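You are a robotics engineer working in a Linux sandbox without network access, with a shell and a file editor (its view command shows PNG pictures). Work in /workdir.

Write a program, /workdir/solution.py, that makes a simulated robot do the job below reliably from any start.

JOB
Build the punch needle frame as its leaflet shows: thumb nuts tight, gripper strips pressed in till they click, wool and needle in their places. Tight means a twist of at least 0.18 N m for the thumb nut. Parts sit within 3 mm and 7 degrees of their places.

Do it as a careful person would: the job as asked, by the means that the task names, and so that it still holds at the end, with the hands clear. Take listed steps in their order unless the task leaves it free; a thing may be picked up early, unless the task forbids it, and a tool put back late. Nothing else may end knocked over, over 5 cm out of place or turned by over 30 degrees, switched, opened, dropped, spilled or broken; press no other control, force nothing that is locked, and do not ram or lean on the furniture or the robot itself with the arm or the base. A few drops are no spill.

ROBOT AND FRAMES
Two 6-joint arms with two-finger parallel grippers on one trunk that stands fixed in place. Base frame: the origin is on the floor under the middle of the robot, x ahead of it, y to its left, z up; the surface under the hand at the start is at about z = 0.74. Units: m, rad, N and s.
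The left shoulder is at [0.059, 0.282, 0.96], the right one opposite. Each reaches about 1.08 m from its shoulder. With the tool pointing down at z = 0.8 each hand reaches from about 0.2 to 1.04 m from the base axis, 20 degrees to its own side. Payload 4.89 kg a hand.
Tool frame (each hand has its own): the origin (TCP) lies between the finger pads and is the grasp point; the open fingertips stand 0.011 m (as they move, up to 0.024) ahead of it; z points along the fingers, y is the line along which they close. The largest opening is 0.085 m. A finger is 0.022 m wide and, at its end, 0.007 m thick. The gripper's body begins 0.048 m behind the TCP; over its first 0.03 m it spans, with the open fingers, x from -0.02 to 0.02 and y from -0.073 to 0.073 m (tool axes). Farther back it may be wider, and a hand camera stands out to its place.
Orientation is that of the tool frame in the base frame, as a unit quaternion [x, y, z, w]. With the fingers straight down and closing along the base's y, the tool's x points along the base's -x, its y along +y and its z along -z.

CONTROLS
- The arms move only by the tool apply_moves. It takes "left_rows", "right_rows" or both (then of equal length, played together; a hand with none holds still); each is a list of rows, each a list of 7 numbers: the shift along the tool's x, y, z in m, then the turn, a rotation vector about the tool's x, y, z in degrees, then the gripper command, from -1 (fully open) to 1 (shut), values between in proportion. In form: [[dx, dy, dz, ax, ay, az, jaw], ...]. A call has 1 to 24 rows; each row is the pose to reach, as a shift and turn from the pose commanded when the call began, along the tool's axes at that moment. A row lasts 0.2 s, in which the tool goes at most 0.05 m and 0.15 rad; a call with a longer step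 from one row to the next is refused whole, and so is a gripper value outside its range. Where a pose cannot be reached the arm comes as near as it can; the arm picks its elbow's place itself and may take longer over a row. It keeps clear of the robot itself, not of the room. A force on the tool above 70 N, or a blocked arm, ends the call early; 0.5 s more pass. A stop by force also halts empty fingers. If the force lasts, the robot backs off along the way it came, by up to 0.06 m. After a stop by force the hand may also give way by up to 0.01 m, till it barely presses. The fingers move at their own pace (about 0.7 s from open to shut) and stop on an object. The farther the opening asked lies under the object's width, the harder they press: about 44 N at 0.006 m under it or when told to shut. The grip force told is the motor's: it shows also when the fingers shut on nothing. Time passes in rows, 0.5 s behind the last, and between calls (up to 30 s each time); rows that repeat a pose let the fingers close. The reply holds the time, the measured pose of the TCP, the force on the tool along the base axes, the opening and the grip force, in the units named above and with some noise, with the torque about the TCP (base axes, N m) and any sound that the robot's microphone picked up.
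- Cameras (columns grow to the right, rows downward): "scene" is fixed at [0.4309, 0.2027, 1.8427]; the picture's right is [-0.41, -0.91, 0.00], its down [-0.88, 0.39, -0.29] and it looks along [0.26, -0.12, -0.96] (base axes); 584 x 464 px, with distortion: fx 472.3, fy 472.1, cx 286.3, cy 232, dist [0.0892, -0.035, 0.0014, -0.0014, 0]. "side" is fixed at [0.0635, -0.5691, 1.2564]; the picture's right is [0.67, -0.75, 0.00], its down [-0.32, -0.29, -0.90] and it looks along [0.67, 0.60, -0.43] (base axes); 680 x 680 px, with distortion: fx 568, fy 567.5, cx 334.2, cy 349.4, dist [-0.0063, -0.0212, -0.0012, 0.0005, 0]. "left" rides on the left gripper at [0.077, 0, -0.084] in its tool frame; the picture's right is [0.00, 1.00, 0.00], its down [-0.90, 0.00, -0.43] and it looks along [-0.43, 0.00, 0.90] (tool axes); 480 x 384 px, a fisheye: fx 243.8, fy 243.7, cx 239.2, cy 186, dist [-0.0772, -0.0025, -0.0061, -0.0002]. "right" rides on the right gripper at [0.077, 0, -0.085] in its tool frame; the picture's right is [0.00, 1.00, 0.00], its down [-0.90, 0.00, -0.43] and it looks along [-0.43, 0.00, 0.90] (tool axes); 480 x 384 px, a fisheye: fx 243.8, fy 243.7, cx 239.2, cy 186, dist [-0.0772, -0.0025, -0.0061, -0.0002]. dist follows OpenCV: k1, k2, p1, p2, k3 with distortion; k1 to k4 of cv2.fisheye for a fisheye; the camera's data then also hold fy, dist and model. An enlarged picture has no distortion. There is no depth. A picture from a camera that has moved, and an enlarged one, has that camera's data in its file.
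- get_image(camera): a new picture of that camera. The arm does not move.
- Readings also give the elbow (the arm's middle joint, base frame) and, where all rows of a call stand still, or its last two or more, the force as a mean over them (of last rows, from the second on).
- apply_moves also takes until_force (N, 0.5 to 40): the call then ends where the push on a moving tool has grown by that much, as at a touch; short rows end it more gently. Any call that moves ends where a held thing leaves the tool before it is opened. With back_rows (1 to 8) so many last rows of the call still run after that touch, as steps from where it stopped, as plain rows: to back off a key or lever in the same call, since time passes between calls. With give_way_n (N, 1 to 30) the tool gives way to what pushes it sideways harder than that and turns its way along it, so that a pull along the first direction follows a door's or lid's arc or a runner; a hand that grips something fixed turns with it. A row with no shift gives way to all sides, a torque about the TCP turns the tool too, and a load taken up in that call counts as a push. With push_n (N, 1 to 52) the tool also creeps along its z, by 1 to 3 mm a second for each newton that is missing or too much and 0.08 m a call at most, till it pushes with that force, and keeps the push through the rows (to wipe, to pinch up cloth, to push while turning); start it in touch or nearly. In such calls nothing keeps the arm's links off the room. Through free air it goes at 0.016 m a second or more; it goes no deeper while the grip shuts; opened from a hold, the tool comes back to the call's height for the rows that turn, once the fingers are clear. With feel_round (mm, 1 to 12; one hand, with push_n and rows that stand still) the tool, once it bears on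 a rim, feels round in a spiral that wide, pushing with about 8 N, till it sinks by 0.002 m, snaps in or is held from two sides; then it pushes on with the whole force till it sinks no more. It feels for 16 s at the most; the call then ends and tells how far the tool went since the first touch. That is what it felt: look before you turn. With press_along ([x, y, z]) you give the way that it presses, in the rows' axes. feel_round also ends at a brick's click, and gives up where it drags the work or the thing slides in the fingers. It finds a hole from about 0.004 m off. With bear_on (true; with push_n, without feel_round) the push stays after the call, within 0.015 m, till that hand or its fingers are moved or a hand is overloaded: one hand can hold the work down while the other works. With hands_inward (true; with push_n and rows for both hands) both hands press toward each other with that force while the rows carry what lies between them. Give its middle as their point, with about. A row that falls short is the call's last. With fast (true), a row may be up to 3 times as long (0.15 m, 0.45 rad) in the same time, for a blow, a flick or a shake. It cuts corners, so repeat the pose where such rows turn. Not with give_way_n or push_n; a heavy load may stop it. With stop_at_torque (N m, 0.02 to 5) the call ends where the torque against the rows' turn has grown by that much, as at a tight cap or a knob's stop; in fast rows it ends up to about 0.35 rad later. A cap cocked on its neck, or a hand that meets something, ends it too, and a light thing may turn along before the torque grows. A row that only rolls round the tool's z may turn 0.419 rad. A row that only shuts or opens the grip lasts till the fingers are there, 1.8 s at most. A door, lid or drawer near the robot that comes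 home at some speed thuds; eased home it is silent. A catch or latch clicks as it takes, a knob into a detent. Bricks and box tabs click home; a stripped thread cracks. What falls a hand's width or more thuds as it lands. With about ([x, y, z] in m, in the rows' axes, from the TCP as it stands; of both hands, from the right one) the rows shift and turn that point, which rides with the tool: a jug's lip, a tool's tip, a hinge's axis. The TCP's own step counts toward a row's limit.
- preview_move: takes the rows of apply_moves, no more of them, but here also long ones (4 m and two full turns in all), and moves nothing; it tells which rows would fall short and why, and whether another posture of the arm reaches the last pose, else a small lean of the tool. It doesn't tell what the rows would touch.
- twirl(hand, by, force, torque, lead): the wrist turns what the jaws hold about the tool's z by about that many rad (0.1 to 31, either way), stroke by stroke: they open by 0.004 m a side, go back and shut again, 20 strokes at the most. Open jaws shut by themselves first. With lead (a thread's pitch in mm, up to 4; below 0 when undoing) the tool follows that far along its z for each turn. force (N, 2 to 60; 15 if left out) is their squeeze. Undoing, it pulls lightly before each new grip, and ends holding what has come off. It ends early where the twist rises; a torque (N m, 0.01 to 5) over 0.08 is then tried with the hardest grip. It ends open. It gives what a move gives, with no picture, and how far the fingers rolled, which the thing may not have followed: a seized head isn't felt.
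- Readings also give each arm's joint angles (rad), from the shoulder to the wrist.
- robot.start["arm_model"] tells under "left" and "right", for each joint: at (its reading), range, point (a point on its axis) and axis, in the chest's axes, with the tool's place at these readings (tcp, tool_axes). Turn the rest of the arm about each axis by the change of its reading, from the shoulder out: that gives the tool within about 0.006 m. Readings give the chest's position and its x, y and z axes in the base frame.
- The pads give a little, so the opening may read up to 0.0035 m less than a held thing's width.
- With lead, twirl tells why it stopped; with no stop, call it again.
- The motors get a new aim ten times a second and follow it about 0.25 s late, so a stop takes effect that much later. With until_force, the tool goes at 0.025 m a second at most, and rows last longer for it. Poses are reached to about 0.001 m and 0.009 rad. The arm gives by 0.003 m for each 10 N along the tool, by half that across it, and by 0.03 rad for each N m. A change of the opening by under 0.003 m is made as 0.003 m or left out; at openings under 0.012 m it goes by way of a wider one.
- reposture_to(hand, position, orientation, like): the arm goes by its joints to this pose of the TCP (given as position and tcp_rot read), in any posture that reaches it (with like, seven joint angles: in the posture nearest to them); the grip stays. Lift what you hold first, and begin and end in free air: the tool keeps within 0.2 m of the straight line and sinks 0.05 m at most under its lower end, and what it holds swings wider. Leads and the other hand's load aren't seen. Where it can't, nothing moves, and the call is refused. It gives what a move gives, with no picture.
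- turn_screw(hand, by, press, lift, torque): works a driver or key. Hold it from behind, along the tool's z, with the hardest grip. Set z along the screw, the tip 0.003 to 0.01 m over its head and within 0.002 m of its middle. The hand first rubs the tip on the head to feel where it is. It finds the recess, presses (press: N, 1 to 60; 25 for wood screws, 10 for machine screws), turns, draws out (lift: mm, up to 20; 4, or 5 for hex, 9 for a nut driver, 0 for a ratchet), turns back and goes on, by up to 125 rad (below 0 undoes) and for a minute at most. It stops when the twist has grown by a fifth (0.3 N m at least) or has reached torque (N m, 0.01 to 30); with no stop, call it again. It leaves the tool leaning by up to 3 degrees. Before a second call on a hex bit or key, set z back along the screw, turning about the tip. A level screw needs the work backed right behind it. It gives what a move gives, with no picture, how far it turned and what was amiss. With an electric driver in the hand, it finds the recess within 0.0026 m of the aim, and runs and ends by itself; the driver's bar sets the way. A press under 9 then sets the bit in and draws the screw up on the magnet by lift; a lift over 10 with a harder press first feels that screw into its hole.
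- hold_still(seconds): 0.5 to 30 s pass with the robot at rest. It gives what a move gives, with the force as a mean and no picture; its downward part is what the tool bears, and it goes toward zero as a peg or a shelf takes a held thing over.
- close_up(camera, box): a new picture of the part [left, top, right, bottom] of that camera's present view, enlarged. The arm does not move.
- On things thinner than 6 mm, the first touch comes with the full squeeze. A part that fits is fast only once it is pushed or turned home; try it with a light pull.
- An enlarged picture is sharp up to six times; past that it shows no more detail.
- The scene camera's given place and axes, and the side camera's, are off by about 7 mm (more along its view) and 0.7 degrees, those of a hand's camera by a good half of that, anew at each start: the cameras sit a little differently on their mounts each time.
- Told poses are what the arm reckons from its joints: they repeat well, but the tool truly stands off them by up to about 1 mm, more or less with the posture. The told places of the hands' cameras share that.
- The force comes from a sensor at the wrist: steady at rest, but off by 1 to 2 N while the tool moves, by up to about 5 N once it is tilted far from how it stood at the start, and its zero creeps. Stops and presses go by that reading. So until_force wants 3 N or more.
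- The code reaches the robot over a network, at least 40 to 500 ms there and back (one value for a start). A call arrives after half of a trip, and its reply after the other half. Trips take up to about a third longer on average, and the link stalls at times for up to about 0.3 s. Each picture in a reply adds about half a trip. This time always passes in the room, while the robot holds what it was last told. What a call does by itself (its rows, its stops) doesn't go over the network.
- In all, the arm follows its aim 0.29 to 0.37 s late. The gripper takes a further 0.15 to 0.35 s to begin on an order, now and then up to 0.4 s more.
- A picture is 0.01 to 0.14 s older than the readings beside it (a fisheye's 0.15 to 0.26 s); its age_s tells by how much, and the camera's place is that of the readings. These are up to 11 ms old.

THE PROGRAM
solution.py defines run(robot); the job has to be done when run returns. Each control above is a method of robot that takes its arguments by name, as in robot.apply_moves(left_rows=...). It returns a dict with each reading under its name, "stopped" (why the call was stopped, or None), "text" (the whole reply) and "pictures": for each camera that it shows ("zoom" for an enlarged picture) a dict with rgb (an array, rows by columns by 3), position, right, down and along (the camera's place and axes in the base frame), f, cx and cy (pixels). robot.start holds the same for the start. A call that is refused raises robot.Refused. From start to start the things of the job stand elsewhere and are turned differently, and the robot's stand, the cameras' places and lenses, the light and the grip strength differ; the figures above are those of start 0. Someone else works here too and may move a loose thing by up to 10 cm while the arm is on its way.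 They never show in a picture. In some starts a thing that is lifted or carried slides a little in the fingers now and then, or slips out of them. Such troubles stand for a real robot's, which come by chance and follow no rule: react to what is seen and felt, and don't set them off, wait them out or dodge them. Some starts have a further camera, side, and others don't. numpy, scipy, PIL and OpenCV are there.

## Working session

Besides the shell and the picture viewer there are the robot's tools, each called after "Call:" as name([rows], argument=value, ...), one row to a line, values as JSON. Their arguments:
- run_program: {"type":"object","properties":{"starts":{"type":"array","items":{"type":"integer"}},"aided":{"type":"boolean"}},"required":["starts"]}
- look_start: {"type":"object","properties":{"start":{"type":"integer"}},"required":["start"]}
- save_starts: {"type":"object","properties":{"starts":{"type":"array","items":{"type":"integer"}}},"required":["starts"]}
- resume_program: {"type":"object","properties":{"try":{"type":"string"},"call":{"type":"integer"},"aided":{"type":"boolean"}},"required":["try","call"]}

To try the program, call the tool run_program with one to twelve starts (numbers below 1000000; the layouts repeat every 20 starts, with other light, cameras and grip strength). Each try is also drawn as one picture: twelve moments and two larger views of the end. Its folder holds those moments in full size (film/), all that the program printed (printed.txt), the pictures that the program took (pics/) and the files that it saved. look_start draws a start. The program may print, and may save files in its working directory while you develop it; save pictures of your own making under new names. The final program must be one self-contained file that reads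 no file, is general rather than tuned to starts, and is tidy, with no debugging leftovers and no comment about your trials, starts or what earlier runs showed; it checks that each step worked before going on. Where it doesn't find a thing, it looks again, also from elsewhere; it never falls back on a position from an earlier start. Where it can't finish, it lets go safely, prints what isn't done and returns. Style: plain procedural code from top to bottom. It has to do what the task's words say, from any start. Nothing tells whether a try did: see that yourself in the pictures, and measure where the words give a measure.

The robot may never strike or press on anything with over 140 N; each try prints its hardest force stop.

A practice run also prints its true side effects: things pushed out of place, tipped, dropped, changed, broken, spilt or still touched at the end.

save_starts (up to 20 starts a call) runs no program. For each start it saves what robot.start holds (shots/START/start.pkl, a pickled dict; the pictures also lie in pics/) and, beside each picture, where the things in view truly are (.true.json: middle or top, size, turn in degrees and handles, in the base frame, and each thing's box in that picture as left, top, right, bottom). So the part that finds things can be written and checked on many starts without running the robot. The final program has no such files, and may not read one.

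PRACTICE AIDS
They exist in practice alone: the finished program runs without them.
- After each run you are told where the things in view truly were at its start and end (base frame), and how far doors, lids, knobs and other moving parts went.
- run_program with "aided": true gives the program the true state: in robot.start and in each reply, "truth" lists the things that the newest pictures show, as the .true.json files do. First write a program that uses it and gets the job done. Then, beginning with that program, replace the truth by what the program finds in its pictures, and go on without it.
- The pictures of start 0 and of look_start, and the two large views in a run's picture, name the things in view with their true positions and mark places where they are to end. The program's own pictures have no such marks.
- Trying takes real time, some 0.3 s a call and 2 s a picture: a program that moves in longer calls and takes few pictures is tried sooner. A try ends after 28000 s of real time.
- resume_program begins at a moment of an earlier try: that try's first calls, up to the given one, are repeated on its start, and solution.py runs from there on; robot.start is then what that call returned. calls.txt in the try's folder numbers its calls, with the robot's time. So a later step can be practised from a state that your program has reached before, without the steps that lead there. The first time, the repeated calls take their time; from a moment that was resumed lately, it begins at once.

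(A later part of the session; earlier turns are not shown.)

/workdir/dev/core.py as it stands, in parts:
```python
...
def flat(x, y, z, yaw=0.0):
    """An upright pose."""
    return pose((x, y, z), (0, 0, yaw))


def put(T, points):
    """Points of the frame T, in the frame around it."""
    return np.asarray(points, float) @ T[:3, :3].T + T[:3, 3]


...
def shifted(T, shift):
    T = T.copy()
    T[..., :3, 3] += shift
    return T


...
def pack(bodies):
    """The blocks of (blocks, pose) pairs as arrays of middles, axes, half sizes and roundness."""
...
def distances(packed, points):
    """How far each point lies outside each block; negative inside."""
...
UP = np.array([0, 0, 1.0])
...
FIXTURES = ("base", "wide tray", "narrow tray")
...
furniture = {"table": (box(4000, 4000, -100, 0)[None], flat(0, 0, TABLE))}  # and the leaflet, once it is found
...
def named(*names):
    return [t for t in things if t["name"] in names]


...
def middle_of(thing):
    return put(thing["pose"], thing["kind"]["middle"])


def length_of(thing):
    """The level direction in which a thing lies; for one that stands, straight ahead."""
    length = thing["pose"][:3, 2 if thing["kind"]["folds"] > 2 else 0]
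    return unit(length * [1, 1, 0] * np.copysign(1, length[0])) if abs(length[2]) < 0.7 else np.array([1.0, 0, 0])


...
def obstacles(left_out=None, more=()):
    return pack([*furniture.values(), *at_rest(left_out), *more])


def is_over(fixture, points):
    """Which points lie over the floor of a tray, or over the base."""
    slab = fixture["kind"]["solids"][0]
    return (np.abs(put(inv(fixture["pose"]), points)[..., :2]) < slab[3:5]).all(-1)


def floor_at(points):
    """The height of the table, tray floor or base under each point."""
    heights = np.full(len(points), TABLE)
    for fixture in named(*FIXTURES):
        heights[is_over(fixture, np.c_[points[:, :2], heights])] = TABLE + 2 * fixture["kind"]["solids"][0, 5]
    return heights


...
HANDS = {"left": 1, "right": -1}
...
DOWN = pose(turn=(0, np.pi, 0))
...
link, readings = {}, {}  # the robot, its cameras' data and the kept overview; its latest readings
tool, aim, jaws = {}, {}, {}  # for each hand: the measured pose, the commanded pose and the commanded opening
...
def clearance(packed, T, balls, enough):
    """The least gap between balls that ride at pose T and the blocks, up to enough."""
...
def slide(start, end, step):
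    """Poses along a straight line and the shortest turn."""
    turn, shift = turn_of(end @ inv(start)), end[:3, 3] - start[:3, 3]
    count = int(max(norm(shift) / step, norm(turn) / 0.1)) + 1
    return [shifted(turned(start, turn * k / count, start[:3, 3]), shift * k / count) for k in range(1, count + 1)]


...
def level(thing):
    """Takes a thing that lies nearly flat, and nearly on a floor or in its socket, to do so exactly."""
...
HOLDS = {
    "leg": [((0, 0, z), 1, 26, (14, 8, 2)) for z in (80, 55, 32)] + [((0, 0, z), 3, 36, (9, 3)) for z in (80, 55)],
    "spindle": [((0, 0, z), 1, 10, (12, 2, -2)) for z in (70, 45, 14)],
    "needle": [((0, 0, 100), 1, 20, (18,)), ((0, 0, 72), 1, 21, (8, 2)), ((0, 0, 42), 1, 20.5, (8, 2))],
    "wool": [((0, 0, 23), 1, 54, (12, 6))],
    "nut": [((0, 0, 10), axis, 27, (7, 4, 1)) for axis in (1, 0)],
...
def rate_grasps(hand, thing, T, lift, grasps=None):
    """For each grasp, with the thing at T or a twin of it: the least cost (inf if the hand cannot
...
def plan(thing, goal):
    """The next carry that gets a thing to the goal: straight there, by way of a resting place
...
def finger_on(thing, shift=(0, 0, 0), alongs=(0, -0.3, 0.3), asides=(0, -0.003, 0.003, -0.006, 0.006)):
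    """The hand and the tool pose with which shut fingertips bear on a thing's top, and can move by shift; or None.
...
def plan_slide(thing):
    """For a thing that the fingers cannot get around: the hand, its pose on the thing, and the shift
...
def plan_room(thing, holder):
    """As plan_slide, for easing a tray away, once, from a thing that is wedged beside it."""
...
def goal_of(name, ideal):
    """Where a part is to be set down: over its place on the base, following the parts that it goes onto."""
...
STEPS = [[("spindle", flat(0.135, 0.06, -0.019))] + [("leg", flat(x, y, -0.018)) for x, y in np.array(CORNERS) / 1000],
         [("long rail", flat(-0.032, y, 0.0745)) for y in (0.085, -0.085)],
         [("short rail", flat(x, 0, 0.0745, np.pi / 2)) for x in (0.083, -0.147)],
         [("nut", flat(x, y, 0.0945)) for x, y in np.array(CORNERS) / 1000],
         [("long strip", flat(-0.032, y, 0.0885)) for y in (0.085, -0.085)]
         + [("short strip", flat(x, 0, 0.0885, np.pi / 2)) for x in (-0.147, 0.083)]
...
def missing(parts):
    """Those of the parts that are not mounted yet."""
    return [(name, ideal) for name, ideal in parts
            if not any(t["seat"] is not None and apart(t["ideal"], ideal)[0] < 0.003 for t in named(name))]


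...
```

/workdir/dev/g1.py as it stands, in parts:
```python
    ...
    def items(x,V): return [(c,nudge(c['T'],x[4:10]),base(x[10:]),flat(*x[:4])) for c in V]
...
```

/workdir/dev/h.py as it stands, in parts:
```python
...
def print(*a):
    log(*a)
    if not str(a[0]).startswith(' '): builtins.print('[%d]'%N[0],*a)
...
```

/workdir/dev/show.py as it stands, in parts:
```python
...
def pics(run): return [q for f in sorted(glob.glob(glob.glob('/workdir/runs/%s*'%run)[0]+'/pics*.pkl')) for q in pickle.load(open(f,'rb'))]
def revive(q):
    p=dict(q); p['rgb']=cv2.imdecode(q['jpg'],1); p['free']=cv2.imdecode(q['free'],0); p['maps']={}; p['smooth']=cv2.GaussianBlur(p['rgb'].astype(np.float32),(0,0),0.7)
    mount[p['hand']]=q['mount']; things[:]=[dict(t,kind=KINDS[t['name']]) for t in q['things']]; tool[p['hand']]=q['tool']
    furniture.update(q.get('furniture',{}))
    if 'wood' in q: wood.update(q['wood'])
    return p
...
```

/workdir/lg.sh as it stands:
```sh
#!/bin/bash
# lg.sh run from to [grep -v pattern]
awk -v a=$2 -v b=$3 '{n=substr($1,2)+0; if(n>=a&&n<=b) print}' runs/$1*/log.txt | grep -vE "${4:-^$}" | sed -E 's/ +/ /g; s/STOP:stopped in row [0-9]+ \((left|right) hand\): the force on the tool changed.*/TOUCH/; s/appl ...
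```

```bash
cd /workdir; grep -E "INJECT|hunted|signs|Setback|==|plan " runs/033_start137/log.txt | cut -c1-130 | tail -16; W=150 ./lg.sh 033_start137 662 720 | head -30; python3 dev/show.py 033_start137 666 676 686; cp /tmp/s.png /tmp/a.png; grep -E "INJECT|hunted|signs|Setback|==|plan " runs/033_start136/log.txt | cut -c1-130 | awk '{n=substr($1,2)+0; if(n>640&&n<890)print}'; python3 dev/show.py 033_start136 1216 1218 1239 1241
```

```text
[640]   plan nut left   cost 0.00 lean 0 open 39 grasp [-0.  -0.  26.6] 10s
[662] == 12 nut
[666]   plan nut right   cost 0.00 lean 0 open 39 grasp [-0.  -0.  26.6] 14s
[677]   INJECT nut travel 1
[679] Setback: the nut has slipped out.
[691] == 12 nut
[693]   signs [[456.0, 182.0]]
[699]   hunted nut ('0.80 1.00', array([466.5, 157.8, 759.1]), array([ -0., 100.,  -0.])) 27s
[705] == 12 nut
[717] == 12 nut
[729] == 12 nut
[741] == 12 nut
[753] == 12 nut
[765] == 12 nut
[777] == 12 nut
[788] == 12 nut
[662] CHECKPOINT 12 3137s
[662] == 12 nut
[666] fit examine nut 0.89 d [-0. 0.7 0.4] [0 0 0] at [451.3 171.7 746.3] 
[666] plan nut right cost 0.00 lean 0 open 39 grasp [-0. -0. 26.6] 14s
[670] fit take_hold nut 0.94 d [ 1.1 -0.1 -0.1] [0 0 0] at [452.4 171.6 745.9] 
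[673] trim [ 0.5 -0.3 -0.4] [-1.4 -5.4 -1.7] -> [-0.8 0.3 -0.6] [-2.4 -3.7 -1.7]
[674] . right {'until_force': 5.0} p [451.8 171.4 772.2] F [-0.1, 0.2, 0.7] M [-0.05, -0.05, 0.03] w 38.9 g 0 
[675] closed w 28.1 g 39 [-0.3, 0.1, 0.5]
[676] . right {'until_force': 8} p [452.3 171.3 822. ] F [0.0, 0.3, 0.1] M [-0.05, -0.04, 0.02] w 28.1 g 40 
[677] fit check_grip nut 0.83 d [-0.7 -0.3 -0. ] [0 0 0] at [453. 171.7 795.4] 
[677] fit check_grip nut 0.83 d [-0.7 -0.3 -0. ] [0 0 0] at [453. 171.7 795.4] 
[677] INJECT nut travel 1
[679] ! the nut has slipped out
[679] Setback: the nut has slipped out.
[680] . right {'until_force': 8} p [477.5 146.4 909.9] F [-0.1, 0.1, 0.3] M [-0.03, -0.05, 0.01] w 19.4 g 0 
[683] fit check_base base 0.89 d [-0.3 -0.4 1.2] [0 0 3] at [638.1 157.4 765.2] 
[686] fit relocate wide tray 1.00 d [0. 0. 0.4] [0 0 0] at [ 572.7 -162.5 741.4] 
[689] fit relocate narrow tray 0.97 d [-0. -0. 0.1] [0 0 0] at [451.9 151.2 740.3] 
[691] fit relocate wide tray 0.99 d [0. 0. 0.3] [0 0 0] at [571.9 525.8 741.1] 
[691] == 12 nut
[691] hunt nut [478.5 146.8 845.6] False
[693] signs [[456.0, 182.0]]
[699] fit examine nut 0.80 d [-0.6 -0.4 -0.6] [ 0 0 -20] at [460.5 163. 758.3] 
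[699] hunted nut ('0.80 1.00', array([466.5, 157.8, 759.1]), array([ -0., 100., -0.])) 27s
[701] trim [0.2 0.3 0.2] [-2.8 -0.1 1.2] -> [0.2 0.3 0.2] [-2.8 -0.1 1.2]
[702] . left {'until_force': 4} p [467.5 158.2 797. ] F [-1.0, -0.1, 1.4] M [0.01, -0.15, 0.01] w 0.0 g 31 TOUCH
[703] . left {'push_n': 7} p [465.9 156.6 797.7] F [-0.2, 0.4, 5.5] M [0.02, -0.17, 0.04] w 0.0 g 33 
[705] == 12 nut
[709] fit examine nut 0.25 d [ 2.5 4. -0.7] [0 0 8] at [461. 164.7 758.4] 
[709] fit examine nut 0.89 d [6.1 8.7 1.5] [-43 29 12] at [464.5 169.4 760.6] 
[651] == 12 nut
[655]   plan nut right   cost 0.00 lean 0 open 39 grasp [-0.  -0.  26.6] 13s
[663]   INJECT nut lift
[665] Setback: the nut has slipped out.
[677] == 12 nut
[685]   plan nut left  relay cost 0.15 lean 0 open 39 grasp [22.6  0.  10. ] 192s
[703] == 12 nut
[707]   plan nut left  relay cost 0.04 lean 0 open 39 grasp [ 0.  16.6 10. ] 127s
[725] == 12 nut
[730]   plan nut left   cost 1.61 lean 30 open 39 grasp [17.   0.  19.8] 57s
[753] == 13 long strip
[772] == 13 long strip
[785] == 13 long strip
[789]   plan long strip right pass  cost 2.11 lean 2 open 28 grasp [-58.   25.7   8. ] 30s
[799]   INJECT long strip travel 6
[801] Setback: the long strip has slipped out.
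[812] == 13 long strip
[814]   signs [[617.0, -89.0]]
[862]   hunted long strip ('0.72 0.72', array([577.7,  13. , 744.1]), array([ 1.8, 99.6, -9.2])) 347s
[862] Setback: what looks like a long strip cannot be taken.
[873] == 13 long strip
[878] Setback: what looks like a long strip cannot be taken.
[889] == 13 long strip
```

View /tmp/a.png

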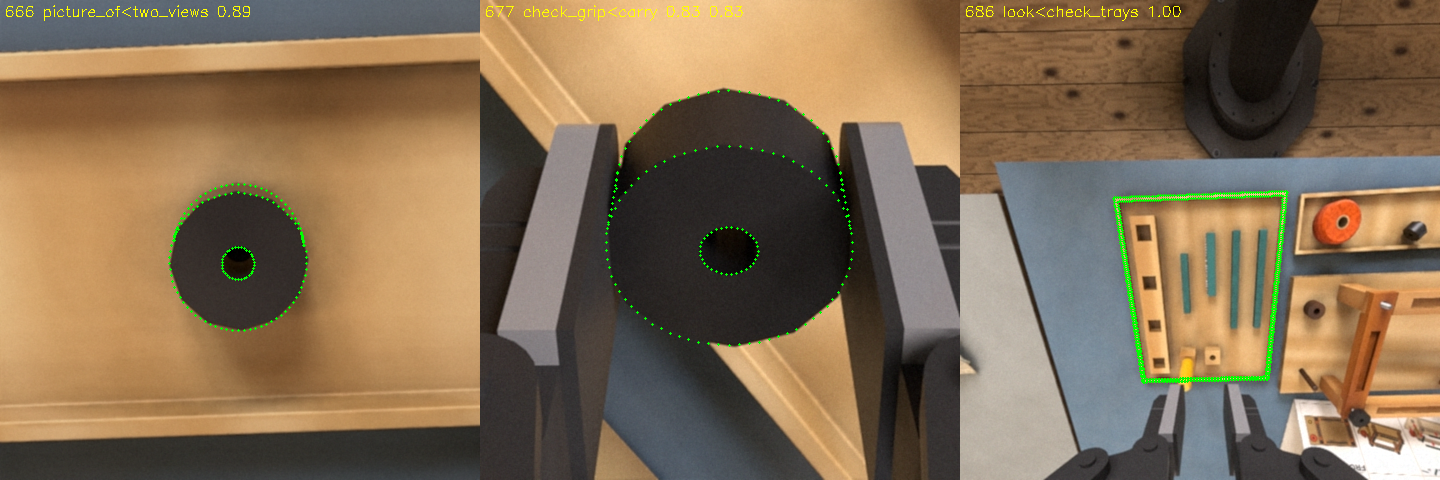

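View /tmp/s.png

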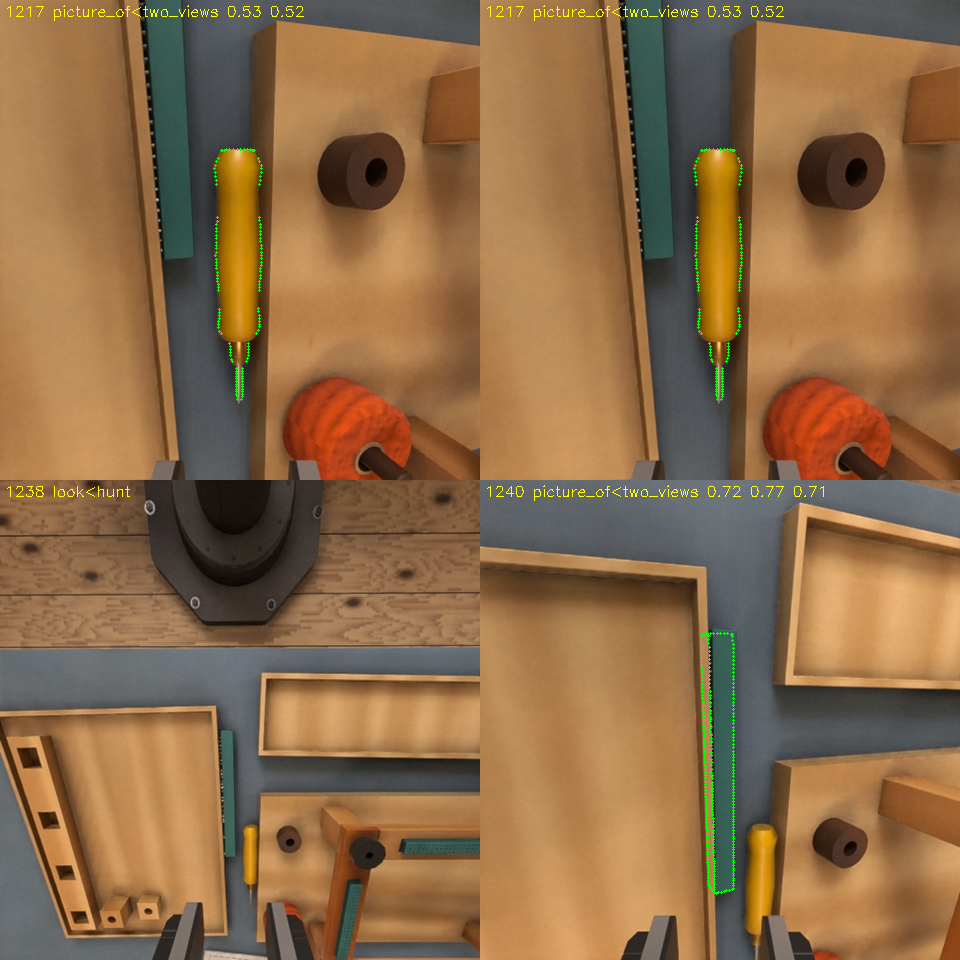

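```bash
cd /workdir; cat > dev/t63.py <<'E'
from t60 import *
import time
def desc(w):
    if not w: return None
    T=w['twin']@w['grasp']; return (w['hand'],'pass' if w['second'] else '','cost %.2f lean %d open %.0f'%(w['cost'],np.degrees(np.arccos(-T[2,2].clip(-1,1)))+.5,w['opening']*1e3),w['grasp'][:3,3]*1e3,w['goal'][:3,3]*1e3)
def load(run,n,name):
    P=pics(run); q=min([q for q in P if any(f[0]==name for f in q['fits'])],key=lambda q:abs(q['n']-n)); p=revive(q)
    for h in HANDS: aim[h]=tool[h]=flat(0.38,0.56*HANDS[h],1.1)@DOWN; readings[h+'_opening']=0.02
    f=max([f for f in q['fits'] if f[0]==name],key=lambda f:f[2])
    th=min([t for t in named(name) if t['seat'] is None],key=lambda t:norm((t['pose']-f[1])[:3,3])); th['pose']=f[1]; th['quality']=f[2]; level(th)
    print(run,q['n'],name,'%.2f'%f[2],middle_of(th)*1e3,th['pose'][2,:3]); return th
def ideal_for(name): return [i for S in STEPS for n,i in missing(S) if n==name][0]
def case(th,n=3):
    g=goal_of(th['name'],ideal_for(th['name']))
    for k in range(n):
        t=time.time(); picks={h:rate_grasps(h,th,th['pose'],0.05)[0] for h in HANDS}; print('  picks',{h:(int((c<np.inf).sum()),round(float(c.min()),2)) for h,c in picks.items()})
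        w=plan(th,g); print('  plan',desc(w),'%.0fs'%(time.time()-t))
        if w:
            if w['goal'] is g: return True
            th['pose']=w['goal']; continue
        t=time.time(); s=plan_slide(th); print('  slide',s and (s[0],s[1][:3,3]*1e3,s[1][:3,2],s[2]*1e3),'%.0fs'%(time.time()-t))
        if s: th['pose']=shifted(th['pose'],s[2]); continue
        for holder in named("wide tray", "narrow tray"):
            s = plan_room(th, holder)
            if s:
                print('  room',holder['name'],s[2]*1e3); holder['trouble']+=1
                inside=[t for t in named("rack", *HOLDS) if is_over(holder, middle_of(t))]
                for t in inside+[holder]: t['pose']=shifted(t['pose'],s[2])
                break
        else: return False
if __name__=='__main__':
    a=sys.argv; case(load(a[1],int(a[2]),a[3]),int(a[4]) if len(a)>4 else 3)
E
cd dev; (python3 t63.py 033_start137 709 nut 2 > /tmp/o1 2>&1 &) ; python3 t63.py 033_start136 1218 needle 3;  python3 t63.py 033_start136 1241 "long strip" 3; sleep 20; cat /tmp/o1
```

```text
033_start136 1217 needle 0.53 [672.49  30.76 750.5 ] [-1.  0. -0.]
  picks {'left': (0, inf), 'right': (0, inf)}
  plan None 1s
  slide None 0s
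033_start136 1240 long strip 0.80 [579.18   1.82 741.56] [-0.03 -1.   -0.  ]
  picks {'left': (0, inf), 'right': (0, inf)}
  plan None 3s
  slide None 0s
```

```bash
cd /workdir; for s in 142 144; do echo; echo START $s; grep -E "INJECT|hunted|signs|Setback|==|plan " runs/033_start$s/log.txt | cut -c1-130 | tail -52 | head -40; done
```

```text
START 142
[147]   hunted leg ('0.83 0.83', array([819.3,  55.5, 777. ]), array([-100.,   -0.,    0.])) 264s
[147]   plan leg left  relay cost 2.18 lean 0 open 38 grasp [21.7  0.  80. ] 24s
[166] == 2 leg
[170]   plan leg left   cost 1.57 lean 30 open 38 grasp [-18.8   0.   90.8] 2s
[199] == 3 leg
[203]   plan leg left   cost 0.02 lean 0 open 38 grasp [-0.   0.  89.7] 7s
[213]   INJECT leg travel 18
[215] Setback: the leg has slipped out.
[225] == 3 leg
[227]   signs [[645.0, -183.0], [678.0, 249.0]]
[233]   hunted leg ('0.78 0.98', array([656.5, 258.5, 777. ]), array([-100.,   -0.,   -0.])) 42s
[233]   plan leg left   cost 1.65 lean 45 open 38 grasp [15.3  0.  95.3] 36s
[261] == 4 leg
[265]   plan leg right   cost 0.02 lean 0 open 38 grasp [-0.   0.  89.7] 6s
[290] == 5 long rail
[294]   plan long rail left   cost 0.12 lean 0 open 42 grasp [-0.   0.  30.4] 4s
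[302]   INJECT long rail lift
[304] Setback: the long rail has slipped out.
[315] == 5 long rail
[319]   plan long rail left   cost 0.12 lean 0 open 42 grasp [-0.   0.  26.4] 5s
[347] == 6 long rail
[351]   plan long rail left   cost 0.12 lean 0 open 42 grasp [-0.   0.  30.4] 5s
[359]   INJECT long rail lift
[361] Setback: the long rail has slipped out.
[372] == 6 long rail
[376]   plan long rail left   cost 0.12 lean 0 open 42 grasp [-0.   0.  30.4] 5s
[404] == 7 short rail
[408]   plan short rail left   cost 0.13 lean 0 open 36 grasp [-0.   0.  30.4] 8s
[416]   INJECT short rail lift
[418] Setback: the short rail has slipped out.
[429] == 7 short rail
[433]   plan short rail left   cost 0.01 lean 0 open 42 grasp [-0.   0.  30.4] 4s
[463] == 8 short rail
[467]   plan short rail left   cost 0.02 lean 0 open 42 grasp [-0.   0.  26.4] 2s
[477]   INJECT short rail travel 5
[479] Setback: the short rail has slipped out.
[489] == 8 short rail
[491]   signs []
[497]   hunted short rail ('0.84 0.84', array([690.6, 572.4, 761. ]), array([  0., 100.,  -0.])) 68s
[497]   plan short rail left  relay cost 0.03 lean 0 open 32 grasp [ 0. 14. 10.] 20s

START 144
[122] == 2 leg
[124]   signs [[677.0, -389.0], [720.0, -220.0]]
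[142]   hunted leg ('0.81 1.01', array([ 728.7, -227.8,  809. ]), array([  0.,  -0., 100.])) 220s
[142]   plan leg right   cost 0.00 lean 0 open 38 grasp [ -0.    0.  101.7] 5s
[152]   INJECT leg travel 8
[154] Setback: the leg has slipped out.
[165] == 2 leg
[172]   signs [[677.0, -387.0], [823.0, -73.0]]
[178]   hunted leg ('0.77 0.97', array([835.6, -63.1, 753. ]), array([-100.,   -0.,   -0.])) 53s
[178] Setback: there is no way to take the leg.
[189] == 2 leg
[194] Setback: there is no way to take the leg.
[205] == 2 leg
[210]   plan leg right   cost 0.02 lean 0 open 38 grasp [ -0.    0.  101.7] 4s
[237] == 3 leg
[241]   plan leg right   cost 0.01 lean 0 open 38 grasp [ -0.    0.  101.7] 7s
[251]   INJECT leg travel 12
[253] Setback: the leg has slipped out.
[264] == 3 leg
[266]   signs [[528.0, -83.0], [547.0, -388.0], [615.0, -348.0]]
[272]   hunted leg ('0.83 1.03', array([565.1, -81.8, 753. ]), array([-100.,    0.,   -0.])) 53s
[272] Setback: there is no way to take the leg.
[283] == 3 leg
[288] Setback: there is no way to take the leg.
[299] == 3 leg
[304] Setback: there is no way to take the leg.
[315] == 3 leg
[320] Setback: there is no way to take the leg.
[331] == 3 leg
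[336] Setback: there is no way to take the leg.
[347] == 3 leg
[352] Setback: there is no way to take the leg.
[363] == 3 leg
[368] Setback: there is no way to take the leg.
[379] == 3 leg
[384] Setback: there is no way to take the leg.
[395] == 3 leg
[400] Setback: there is no way to take the leg.
[411] == 3 leg
[416] Setback: there is no way to take the leg.
```

```bash
cd /workdir; cat /tmp/o1; grep -E "INJECT|hunted|signs|Setback|==|plan " runs/033_start142/log.txt | cut -c1-130 | tail -13; W=130 ./lg.sh 033_start142 497 560 "relocate|trim" | head -40; python3 dev/show.py 033_start144 192 194 286 288; cp /tmp/s.png /tmp/a.png; python3 dev/show.py 033_start142 497 520 535 550
```

```text
[497]   plan short rail left  relay cost 0.03 lean 0 open 32 grasp [ 0. 14. 10.] 20s
[515] == 8 short rail
[527] == 8 short rail
[539] == 8 short rail
[551] == 8 short rail
[561] Setback: the fingertips did not find what they were to slide.
[572] == 8 short rail
[586]   signs []
[592]   hunted short rail ('0.88 0.88', array([716.8, 551.8, 761. ]), array([ -0., 100.,   0.])) 83s
[592]   plan short rail left  relay cost 0.03 lean 0 open 32 grasp [ 0. 20. 10.] 16s
[610] == 8 short rail
[622] == 8 short rail
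[632] == 8 short rail
[497] fit examine short rail 0.84 d [0.3 0.1 0.9] [0 0 0] at [688.2 562.7 761.7] 
[497] hunted short rail ('0.84 0.84', array([690.6, 572.4, 761. ]), array([ 0., 100., -0.])) 68s
[497] plan short rail left relay cost 0.03 lean 0 open 32 grasp [ 0. 14. 10.] 20s
[500] fit take_hold short rail 0.96 d [-0. 0.2 -0.1] [0 0 0] at [688.2 562.9 760.9] 
[504] . left {'until_force': 5.0} p [690.9 572.1 775.1] F [0.4, -0.7, 0.3] M [0.08, 0.04, 0.0] w 32.4 g 0 
[505] closed w 20.0 g 29 [0.5, -0.5, 0.2]
[506] . left {'until_force': 8} p [690.6 571.8 824.6] F [0.5, 0.0, -0.7] M [-0.01, 0.06, -0.02] w 20.0 g 28 
[507] fit check_grip short rail 0.73 d [-0.2 1. 0. ] [0 0 4] at [688.7 563. 810.6] 
[507] fit check_grip short rail 0.73 d [-0.2 1. 0. ] [0 0 4] at [688.7 563. 810.6] 
[507] fit check_grip short rail 0.82 d [0.2 0.6 0.2] [ 0 1 -4] at [688.6 563.6 810.4] 
[512] . left {'until_force': 5.0} p [676.1 507.8 774.8] F [0.4, -0.8, 0.7] M [0.1, 0.05, 0.02] w 20.0 g 29 TOUCH
[513] fit check_grip short rail 0.72 d [-0.2 -0.1 -0. ] [ 0 0 -1] at [674.6 499.4 760.6] 
[513] fit check_grip short rail 0.78 d [-0.6 0. 0.6] [ 0 -19 -1] at [675.2 499.3 760. ] 
[513] lower short rail -0.1 -> -0.1
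[515] == 8 short rail
[519] fit examine short rail 0.77 d [-0.5 -0.1 1.1] [0 0 0] at [674.1 499.3 761.6] 
[524] . left {'until_force': 4} p [675.5 509.1 800.3] F [0.6, -0.6, 1.6] M [0.02, 0.06, 0.01] w 0.0 g 27 TOUCH
[525] . left {'push_n': 7} p [676. 508.1 800.3] F [0.3, 2.7, 7.3] M [0.13, 0.08, -0.01] w 0.0 g 27 
[527] == 8 short rail
[531] fit examine short rail 0.88 d [ 0.5 0.2 -0.1] [0 0 1] at [674. 496.6 760.9] 
[536] . left {'until_force': 4} p [676.3 505.7 800.4] F [0.3, -0.8, 1.4] M [0.09, -0.02, 0.01] w 0.0 g 27 TOUCH
[537] . left {'push_n': 7} p [676.4 504.7 800.4] F [-0.3, 2.8, 7.3] M [0.13, 0.1, -0.01] w 0.0 g 27 
[539] == 8 short rail
[543] fit examine short rail 0.88 d [ 0.1 0.8 -0.6] [0 0 0] at [673.5 494.4 760.4] 
[548] . left {'until_force': 4} p [674.6 504.2 800.4] F [0.5, -0.2, 0.6] M [0.04, 0.0, 0.0] w 0.0 g 27 TOUCH
[549] . left {'push_n': 7} p [674.9 502.4 800.3] F [1.1, 2.5, 6.6] M [0.08, -0.06, 0.0] w 0.0 g 27 
[551] == 8 short rail
[555] fit examine short rail 0.79 d [0.5 0.7 1. ] [ 0 0 -1] at [673.4 492.1 762. ] 
[560] . left {'until_force': 4} p [674.9 501.9 789.7] F [-0.1, 0.0, 0.2] M [-0.01, -0.03, 0.01] w 0.0 g 27 
```

View /tmp/a.png

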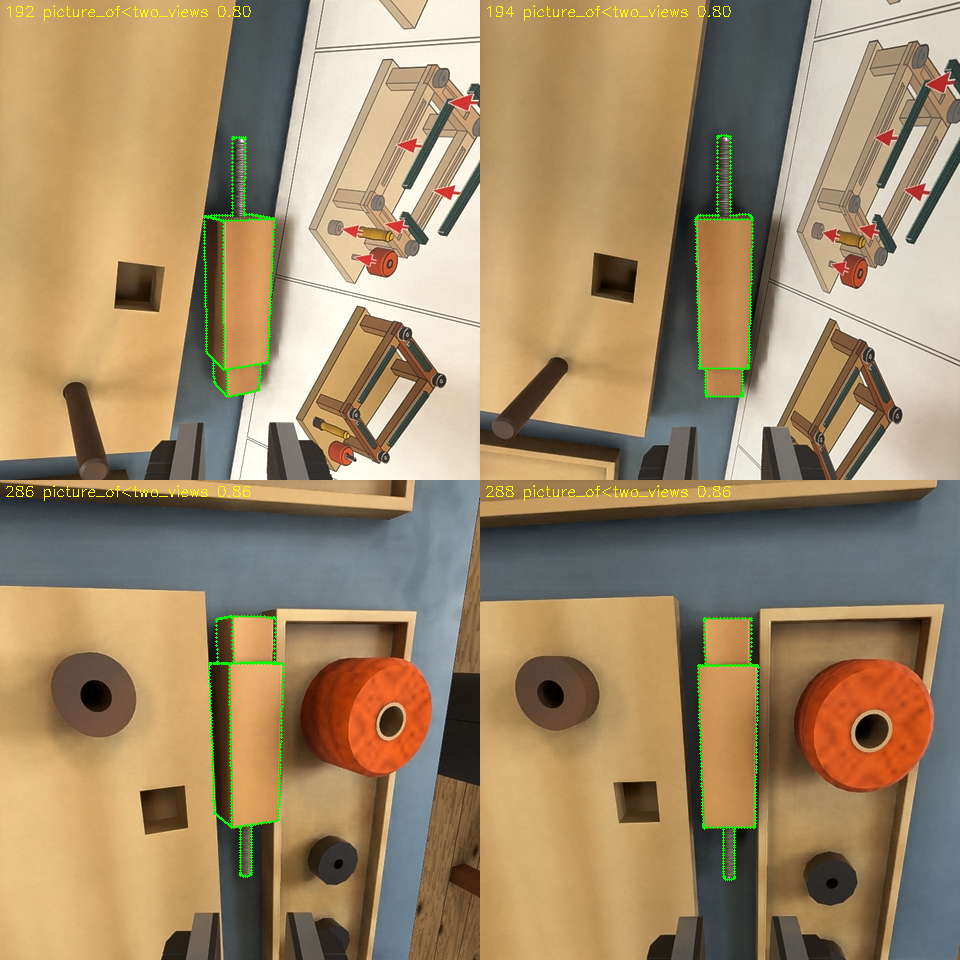

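View /tmp/s.png

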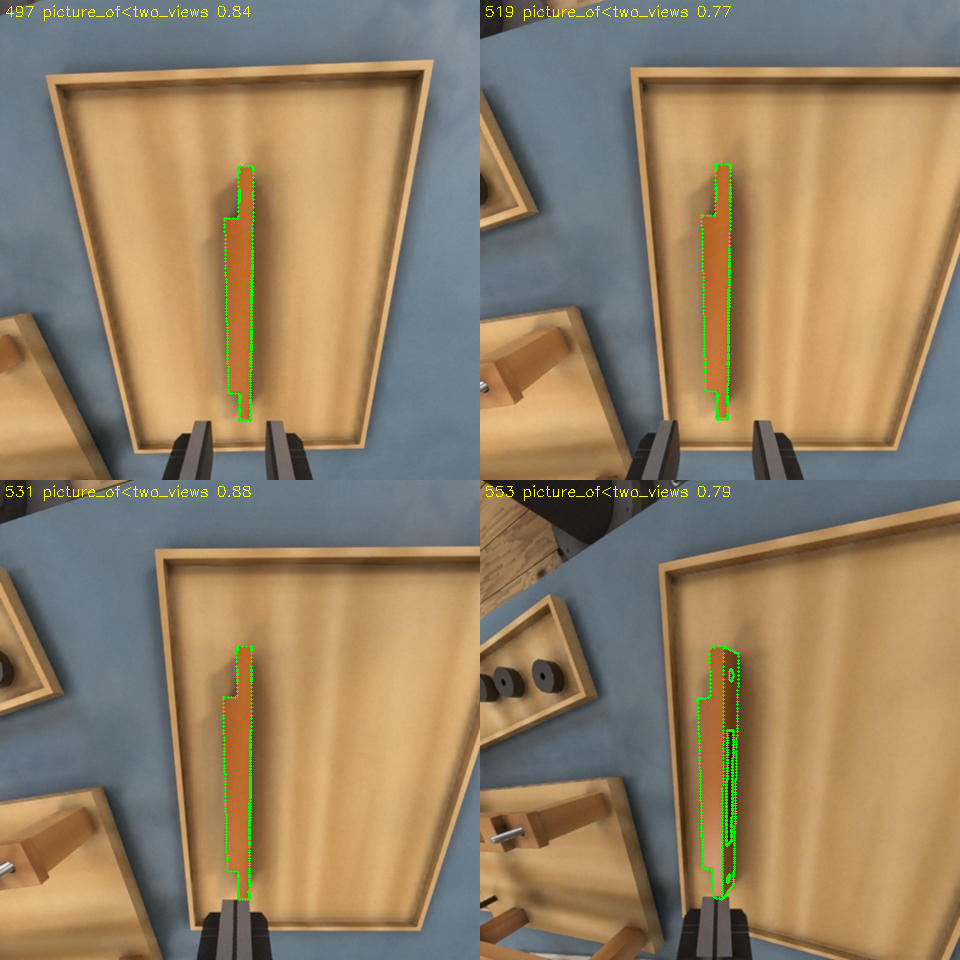

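```bash
cd /workdir/dev; cat /tmp/o1; ps aux | grep t63 | head -3; cat > t64.py <<'E'
from t63 import *
def slide_why(thing):
    start, packed, balls = thing["pose"], obstacles(thing), thing["kind"]["balls"]
    front = min(put(t["pose"], t["kind"]["hull"])[:, 0].min() for t in named(*FIXTURES))
    axes = np.array([length_of(thing), np.cross(UP, length_of(thing))])
    print('own clearance %.4f'%clearance(packed, shifted(start, 0.003 * UP), balls, 0.01),[(t['name'],round(clearance(pack([(t['kind']['solids'],t['pose'])]),shifted(start,0.003*UP),balls,0.05),4)) for t in things if t is not thing and clearance(pack([(t['kind']['solids'],t['pose'])]),start,balls,0.05)<0.02], clearance(pack([furniture['leaflet']]),start,balls,0.05))
    for a in(-120,-90,-60,-40,-20,0,20,40,60,90,120):
      for b in (0,-3,3,-6,6,-10,10):
        shift=np.array([a,b])/1000@axes
        path, middle = slide(start, shifted(start, shift), 0.005), middle_of(thing) + shift
        c=min(clearance(packed, shifted(T, 0.003 * UP), balls, 0) for T in path)
        if c<-0.0005: continue
        cost = min(rate_grasps(hand, thing, path[-1], 0.05)[0].min() for hand in HANDS)
        print(a,b,'floor',np.ptp(floor_at(np.array([middle, middle - shift]))),'cost %.2f'%cost,'finger',cost<np.inf and finger_on(thing, shift) is not None)
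def room_why(thing):
  for holder in named("wide tray", "narrow tray"):
    local, half = put(inv(holder["pose"]), middle_of(thing))[:2], holder["kind"]["hull"].max(0)[:2]
    side = np.argmax(np.abs(local) - half)
    shift = -0.03 * np.sign(local[side]) * holder["pose"][:3, side]
    others = [(t["kind"]["solids"], t["pose"]) for t in things if not is_over(holder, middle_of(t))]
    free = distances(pack(others), put(shifted(holder["pose"], shift), holder["kind"]["hull"])).min()
    print(holder['name'],holder['trouble'],'free %.4f'%free,'gap %.4f'%(abs(local[side]) - half[side]),finger_on(holder, shift) is not None)
if __name__=='__main__':
  for a in (('033_start144',288,'leg'),('033_start144',194,'leg'),('033_start136',1218,'needle'),('033_start136',1241,'long strip')):
    th=load(*a); slide_why(th); room_why(th)
E
timeout 550 python3 t64.py
```

```text
agent     3480  0.0  0.0   4320  2628 ?        S    11:19   0:00 grep t63
033_start144 288 leg 0.86 [565.09 -81.57 753.  ] [-1. -0. -0.]
own clearance 0.0001 [('base', np.float64(0.0079)), ('narrow tray', np.float64(0.0001)), ('wool', np.float64(0.0141))] 0.05
-40 0 floor 0.0 cost inf finger False
-40 -3 floor 0.0 cost inf finger False
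-40 -6 floor 0.0 cost inf finger False
-20 0 floor 0.0 cost inf finger False
-20 -3 floor 0.0 cost inf finger False
-20 -6 floor 0.0 cost inf finger False
0 0 floor 0.0 cost inf finger False
0 -3 floor 0.0 cost inf finger False
0 -6 floor 0.0 cost inf finger False
20 0 floor 0.0 cost inf finger False
20 -3 floor 0.0 cost inf finger False
20 -6 floor 0.0 cost inf finger False
40 0 floor 0.0 cost inf finger False
40 -3 floor 0.0 cost inf finger False
40 -6 floor 0.0 cost inf finger False
60 0 floor 0.0 cost inf finger False
60 -3 floor 0.0 cost inf finger False
60 -6 floor 0.0 cost inf finger False
90 0 floor 0.0 cost inf finger False
90 -3 floor 0.0 cost inf finger False
90 -6 floor 0.0 cost inf finger False
120 0 floor 0.0 cost inf finger False
120 -3 floor 0.0 cost inf finger False
120 -6 floor 0.0 cost inf finger False
wide tray 0 free 0.0568 gap 0.1045 True
narrow tray 0 free -0.0030 gap 0.0139 True
wide tray 0 free 0.0459 gap 0.2944 False
033_start144 194 leg 0.80 [835.46 -63.33 753.  ] [-1. -0. -0.]
own clearance -0.0056 [('base', np.float64(0.0103))] -0.005257489548224276
wide tray 0 free 0.0570 gap 0.1216 True
narrow tray 0 free -0.0030 gap 0.2837 True
wide tray 0 free 0.0459 gap 0.2976 False
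033_start136 1217 needle 0.53 [672.49  30.76 750.5 ] [-1.  0. -0.]
own clearance -0.0034 [('base', np.float64(0.0001)), ('long strip', np.float64(-0.0034))] 0.05
wide tray 1 free 0.0368 gap 0.0366 True
narrow tray 0 free 0.0243 gap 0.1461 True
wide tray 0 free 0.0726 gap 0.3994 True
033_start136 1240 long strip 0.80 [579.18   1.82 741.56] [-0.03 -1.   -0.  ]
own clearance -0.0038 [('wide tray', np.float64(0.0015)), ('needle', np.float64(0.0116)), ('long strip', np.float64(-0.0033))] 0.05
wide tray 1 free 0.0307 gap 0.0096 True
narrow tray 0 free 0.0283 gap 0.0533 True
wide tray 0 free 0.0738 gap 0.4370 True
```

```bash
cd /workdir; cat /tmp/o1; grep -E "INJECT|hunted|signs|Setback|==|plan |confirm [a-z]+ (rail )?(True|False)" runs/033_start138/log.txt | cut -c1-130 | sed -n 20,110p
```

```text
033_start137 709 nut 0.89 [470.68 164.3  760.62] [-0.05  1.    0.01]
  picks {'left': (28, 0.06), 'right': (68, 0.14)}
  plan None 38s
  slide ('left', array([470.68, 164.3 , 798.  ]), array([ 0.,  0., -1.]), array([-1.92, -2.31,  0.  ])) 16s
  picks {'left': (28, 0.06), 'right': (72, 0.14)}
  plan None 37s
  slide ('left', array([468.76, 162.  , 798.  ]), array([ 0.,  0., -1.]), array([-1.92, -2.31,  0.  ])) 18s
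[221]   plan leg left   cost 1.66 lean 30 open 38 grasp [18.8  0.  90.8] 42s
[247]    confirm leg False [0.3 0.2 1.2]
[249] == 2 leg
[253]   plan leg right   cost 0.01 lean 0 open 38 grasp [-0.   0.  89.7] 6s
[277]    confirm leg True [0.5 0.8 1.6]
[279] == 3 leg
[283]   plan leg right   cost 0.55 lean 15 open 38 grasp [ 2.5  0.  89.4] 2s
[308]    confirm leg True [ 0.5  0.8 20.9]
[311] == 4 leg
[315]   plan leg right   cost 0.01 lean 0 open 38 grasp [ -0.    0.  101.7] 8s
[339]    confirm leg True [0.5 0.3 1.4]
[341] == 5 long rail
[345]   plan long rail left   cost 0.09 lean 0 open 42 grasp [-0.   0.  26.4] 6s
[353]   INJECT long rail lift
[355] Setback: the long rail has slipped out.
[366] == 5 long rail
[370]   plan long rail left   cost 0.09 lean 0 open 42 grasp [-0.   0.  30.4] 4s
[408]    confirm long rail True [1.2 0.5 3.6]
[410] == 6 long rail
[414]   plan long rail left   cost 0.08 lean 0 open 42 grasp [-0.   0.  30.4] 4s
[421] Setback: the fingers met something on their way to the long rail.
[432] == 6 long rail
[434]   signs []
[440]   hunted long rail ('0.87 0.87', array([688.6, 490.4, 756. ]), array([  0.,   0., 100.])) 65s
[440]   plan long rail left   cost 0.08 lean 0 open 42 grasp [-0.   0.  30.4] 4s
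[450]   INJECT long rail travel 10
[452] Setback: the long rail has slipped out.
[462] == 6 long rail
[464]   signs [[611.0, 258.0]]
[470]   hunted long rail ('0.83 1.03', array([679.2, 353. , 774.7]), array([  0.,  -0., 100.])) 56s
[470]   plan long rail left   cost 0.10 lean 0 open 42 grasp [-0.   0.  30.4] 6s
[503]    confirm long rail False [1.9 0.1 0.5]
[505] == 7 short rail
[509]   plan short rail left   cost 0.03 lean 1 open 42 grasp [-0.   0.  30.4] 11s
[520] Setback: the short rail has slipped out.
[531] == 7 short rail
[535]   plan short rail left   cost 0.16 lean 2 open 36 grasp [-0.   0.  30.4] 9s
[545]   INJECT short rail travel 7
[547] Setback: the short rail has slipped out.
[557] == 7 short rail
[559]   signs []
[565]   hunted short rail ('0.78 0.78', array([691.3, 354.5, 756. ]), array([  0.,  -0., 100.])) 72s
[565]   plan short rail left   cost 0.19 lean 0 open 42 grasp [-0.   0.  34.4] 5s
[597]    confirm short rail True [0.8 0.  8.3]
[599] == 8 short rail
[603]   plan short rail left   cost 0.01 lean 0 open 42 grasp [-0.   0.  26.4] 4s
[613]   INJECT short rail travel 3
[615] Setback: the short rail has slipped out.
[625] == 8 short rail
[629]   plan short rail left   cost 0.01 lean 0 open 42 grasp [-0.   0.  26.4] 4s
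[659]    confirm short rail True [1.9 0.2 1.5]
[661] == 9 nut
[665]   plan nut left   cost 0.09 lean 0 open 39 grasp [-0.   0.  26.6] 10s
[674]   INJECT nut travel 6
[676] Setback: the nut has slipped out.
[686] == 9 nut
[688]   signs []
[724]   hunted nut ('0.75 0.75', array([563.3, 229.5, 754. ]), array([  -0.,   -0., -100.])) 430s
[724]   plan nut right pass  cost 2.91 lean 0 open 39 grasp [  0.    0.  -12.6] 16s
[760] == 10 nut
[764]   plan nut left   cost 0.00 lean 0 open 39 grasp [-0.  -0.  26.6] 10s
[774]   INJECT nut travel 15
[776] Setback: the nut has slipped out.
[786] == 10 nut
[788]   signs [[742.0, 97.0]]
[794]   hunted nut ('0.77 0.97', array([712.5,  75.7, 777.1]), array([ -0., 100.,  -0.])) 19s
[794]   plan nut left  relay cost 2.12 lean 30 open 30 grasp [ 0.  22.6 10. ] 72s
[816] == 10 nut
[821]   plan nut right   cost 1.60 lean 30 open 39 grasp [17.   0.  19.8] 62s
[888] == 11 nut
[892]   plan nut left   cost 0.02 lean 0 open 39 grasp [-0.  -0.  26.6] 4s
[902]   INJECT nut travel 4
[904] Setback: the nut has slipped out.
[914] == 11 nut
[928] == 11 nut
[932]   plan nut left pass  cost 3.29 lean 15 open 39 grasp [  5.9   0.  -11.9] 22s
[969] == 12 nut
[973]   plan nut left   cost 0.00 lean 0 open 39 grasp [-0.  -0.  26.6] 3s
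[995] == 13 long strip
[999]   plan long strip left   cost 0.35 lean 0 open 24 grasp [-0.   0.  32.7] 4s
[1007]   INJECT long strip lift
[1009] Setback: the long strip has slipped out.
[1020] == 13 long strip
[1025]   plan long strip left   cost 0.35 lean 0 open 24 grasp [-0.   0.  32.7] 4s
[1057] == 14 long strip
[1061]   plan long strip right   cost 0.30 lean 0 open 24 grasp [-0.   0.  32.7] 4s
[1070]   INJECT long strip travel 4
[1072] Setback: the long strip has slipped out.
[1083] == 14 long strip
[1092]   plan long strip left pass  cost 1.74 lean 0 open 28 grasp [-16.   22.2   8. ] 14s
[1142] == 15 short strip
```

```bash
cd /workdir; grep -E "INJECT|hunted|signs|Setback|==|plan |confirm [a-z]+ (rail )?(True|False)" runs/033_start138/log.txt | cut -c1-130 | sed -n 1,20p; python3 dev/show.py 033_start138 247 277 308 339 408 503 597 659 900
```

```text
[36] == 0 spindle
[40]   plan spindle right   cost 0.12 lean 0 open 22 grasp [-0.   0.  71.2] 14s
[49]   INJECT spindle travel 5
[51] Setback: the spindle has slipped out.
[63] == 0 spindle
[72]   plan spindle left   cost 2.35 lean 34 open 22 grasp [22.7  0.  58.1] 19s
[109]    confirm spindle True [0.5 0.9 0.6]
[111] == 1 leg
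[115]   plan leg right  relay cost 0.70 lean 0 open 38 grasp [-0.   0.  89.7] 9s
[127] Setback: the leg has slipped out.
[138] == 1 leg
[140]   signs [[819.0, -284.0], [845.0, -100.0]]
[168]   hunted leg ('0.72 0.92', array([ 799.1, -112.3,  809. ]), array([ -0.,  -0., 100.])) 341s
[168]   plan leg left   cost 0.52 lean 15 open 38 grasp [ 2.5  0.  89.4] 6s
[179]   INJECT leg travel 12
[181] Setback: the leg has slipped out.
[191] == 1 leg
[193]   signs [[777.0, 181.0], [819.0, -284.0]]
[221]   hunted leg ('0.69 0.89', array([761.1, 191.6, 777. ]), array([-100.,   -0.,   -0.])) 316s
[221]   plan leg left   cost 1.66 lean 30 open 38 grasp [18.8  0.  90.8] 42s
```

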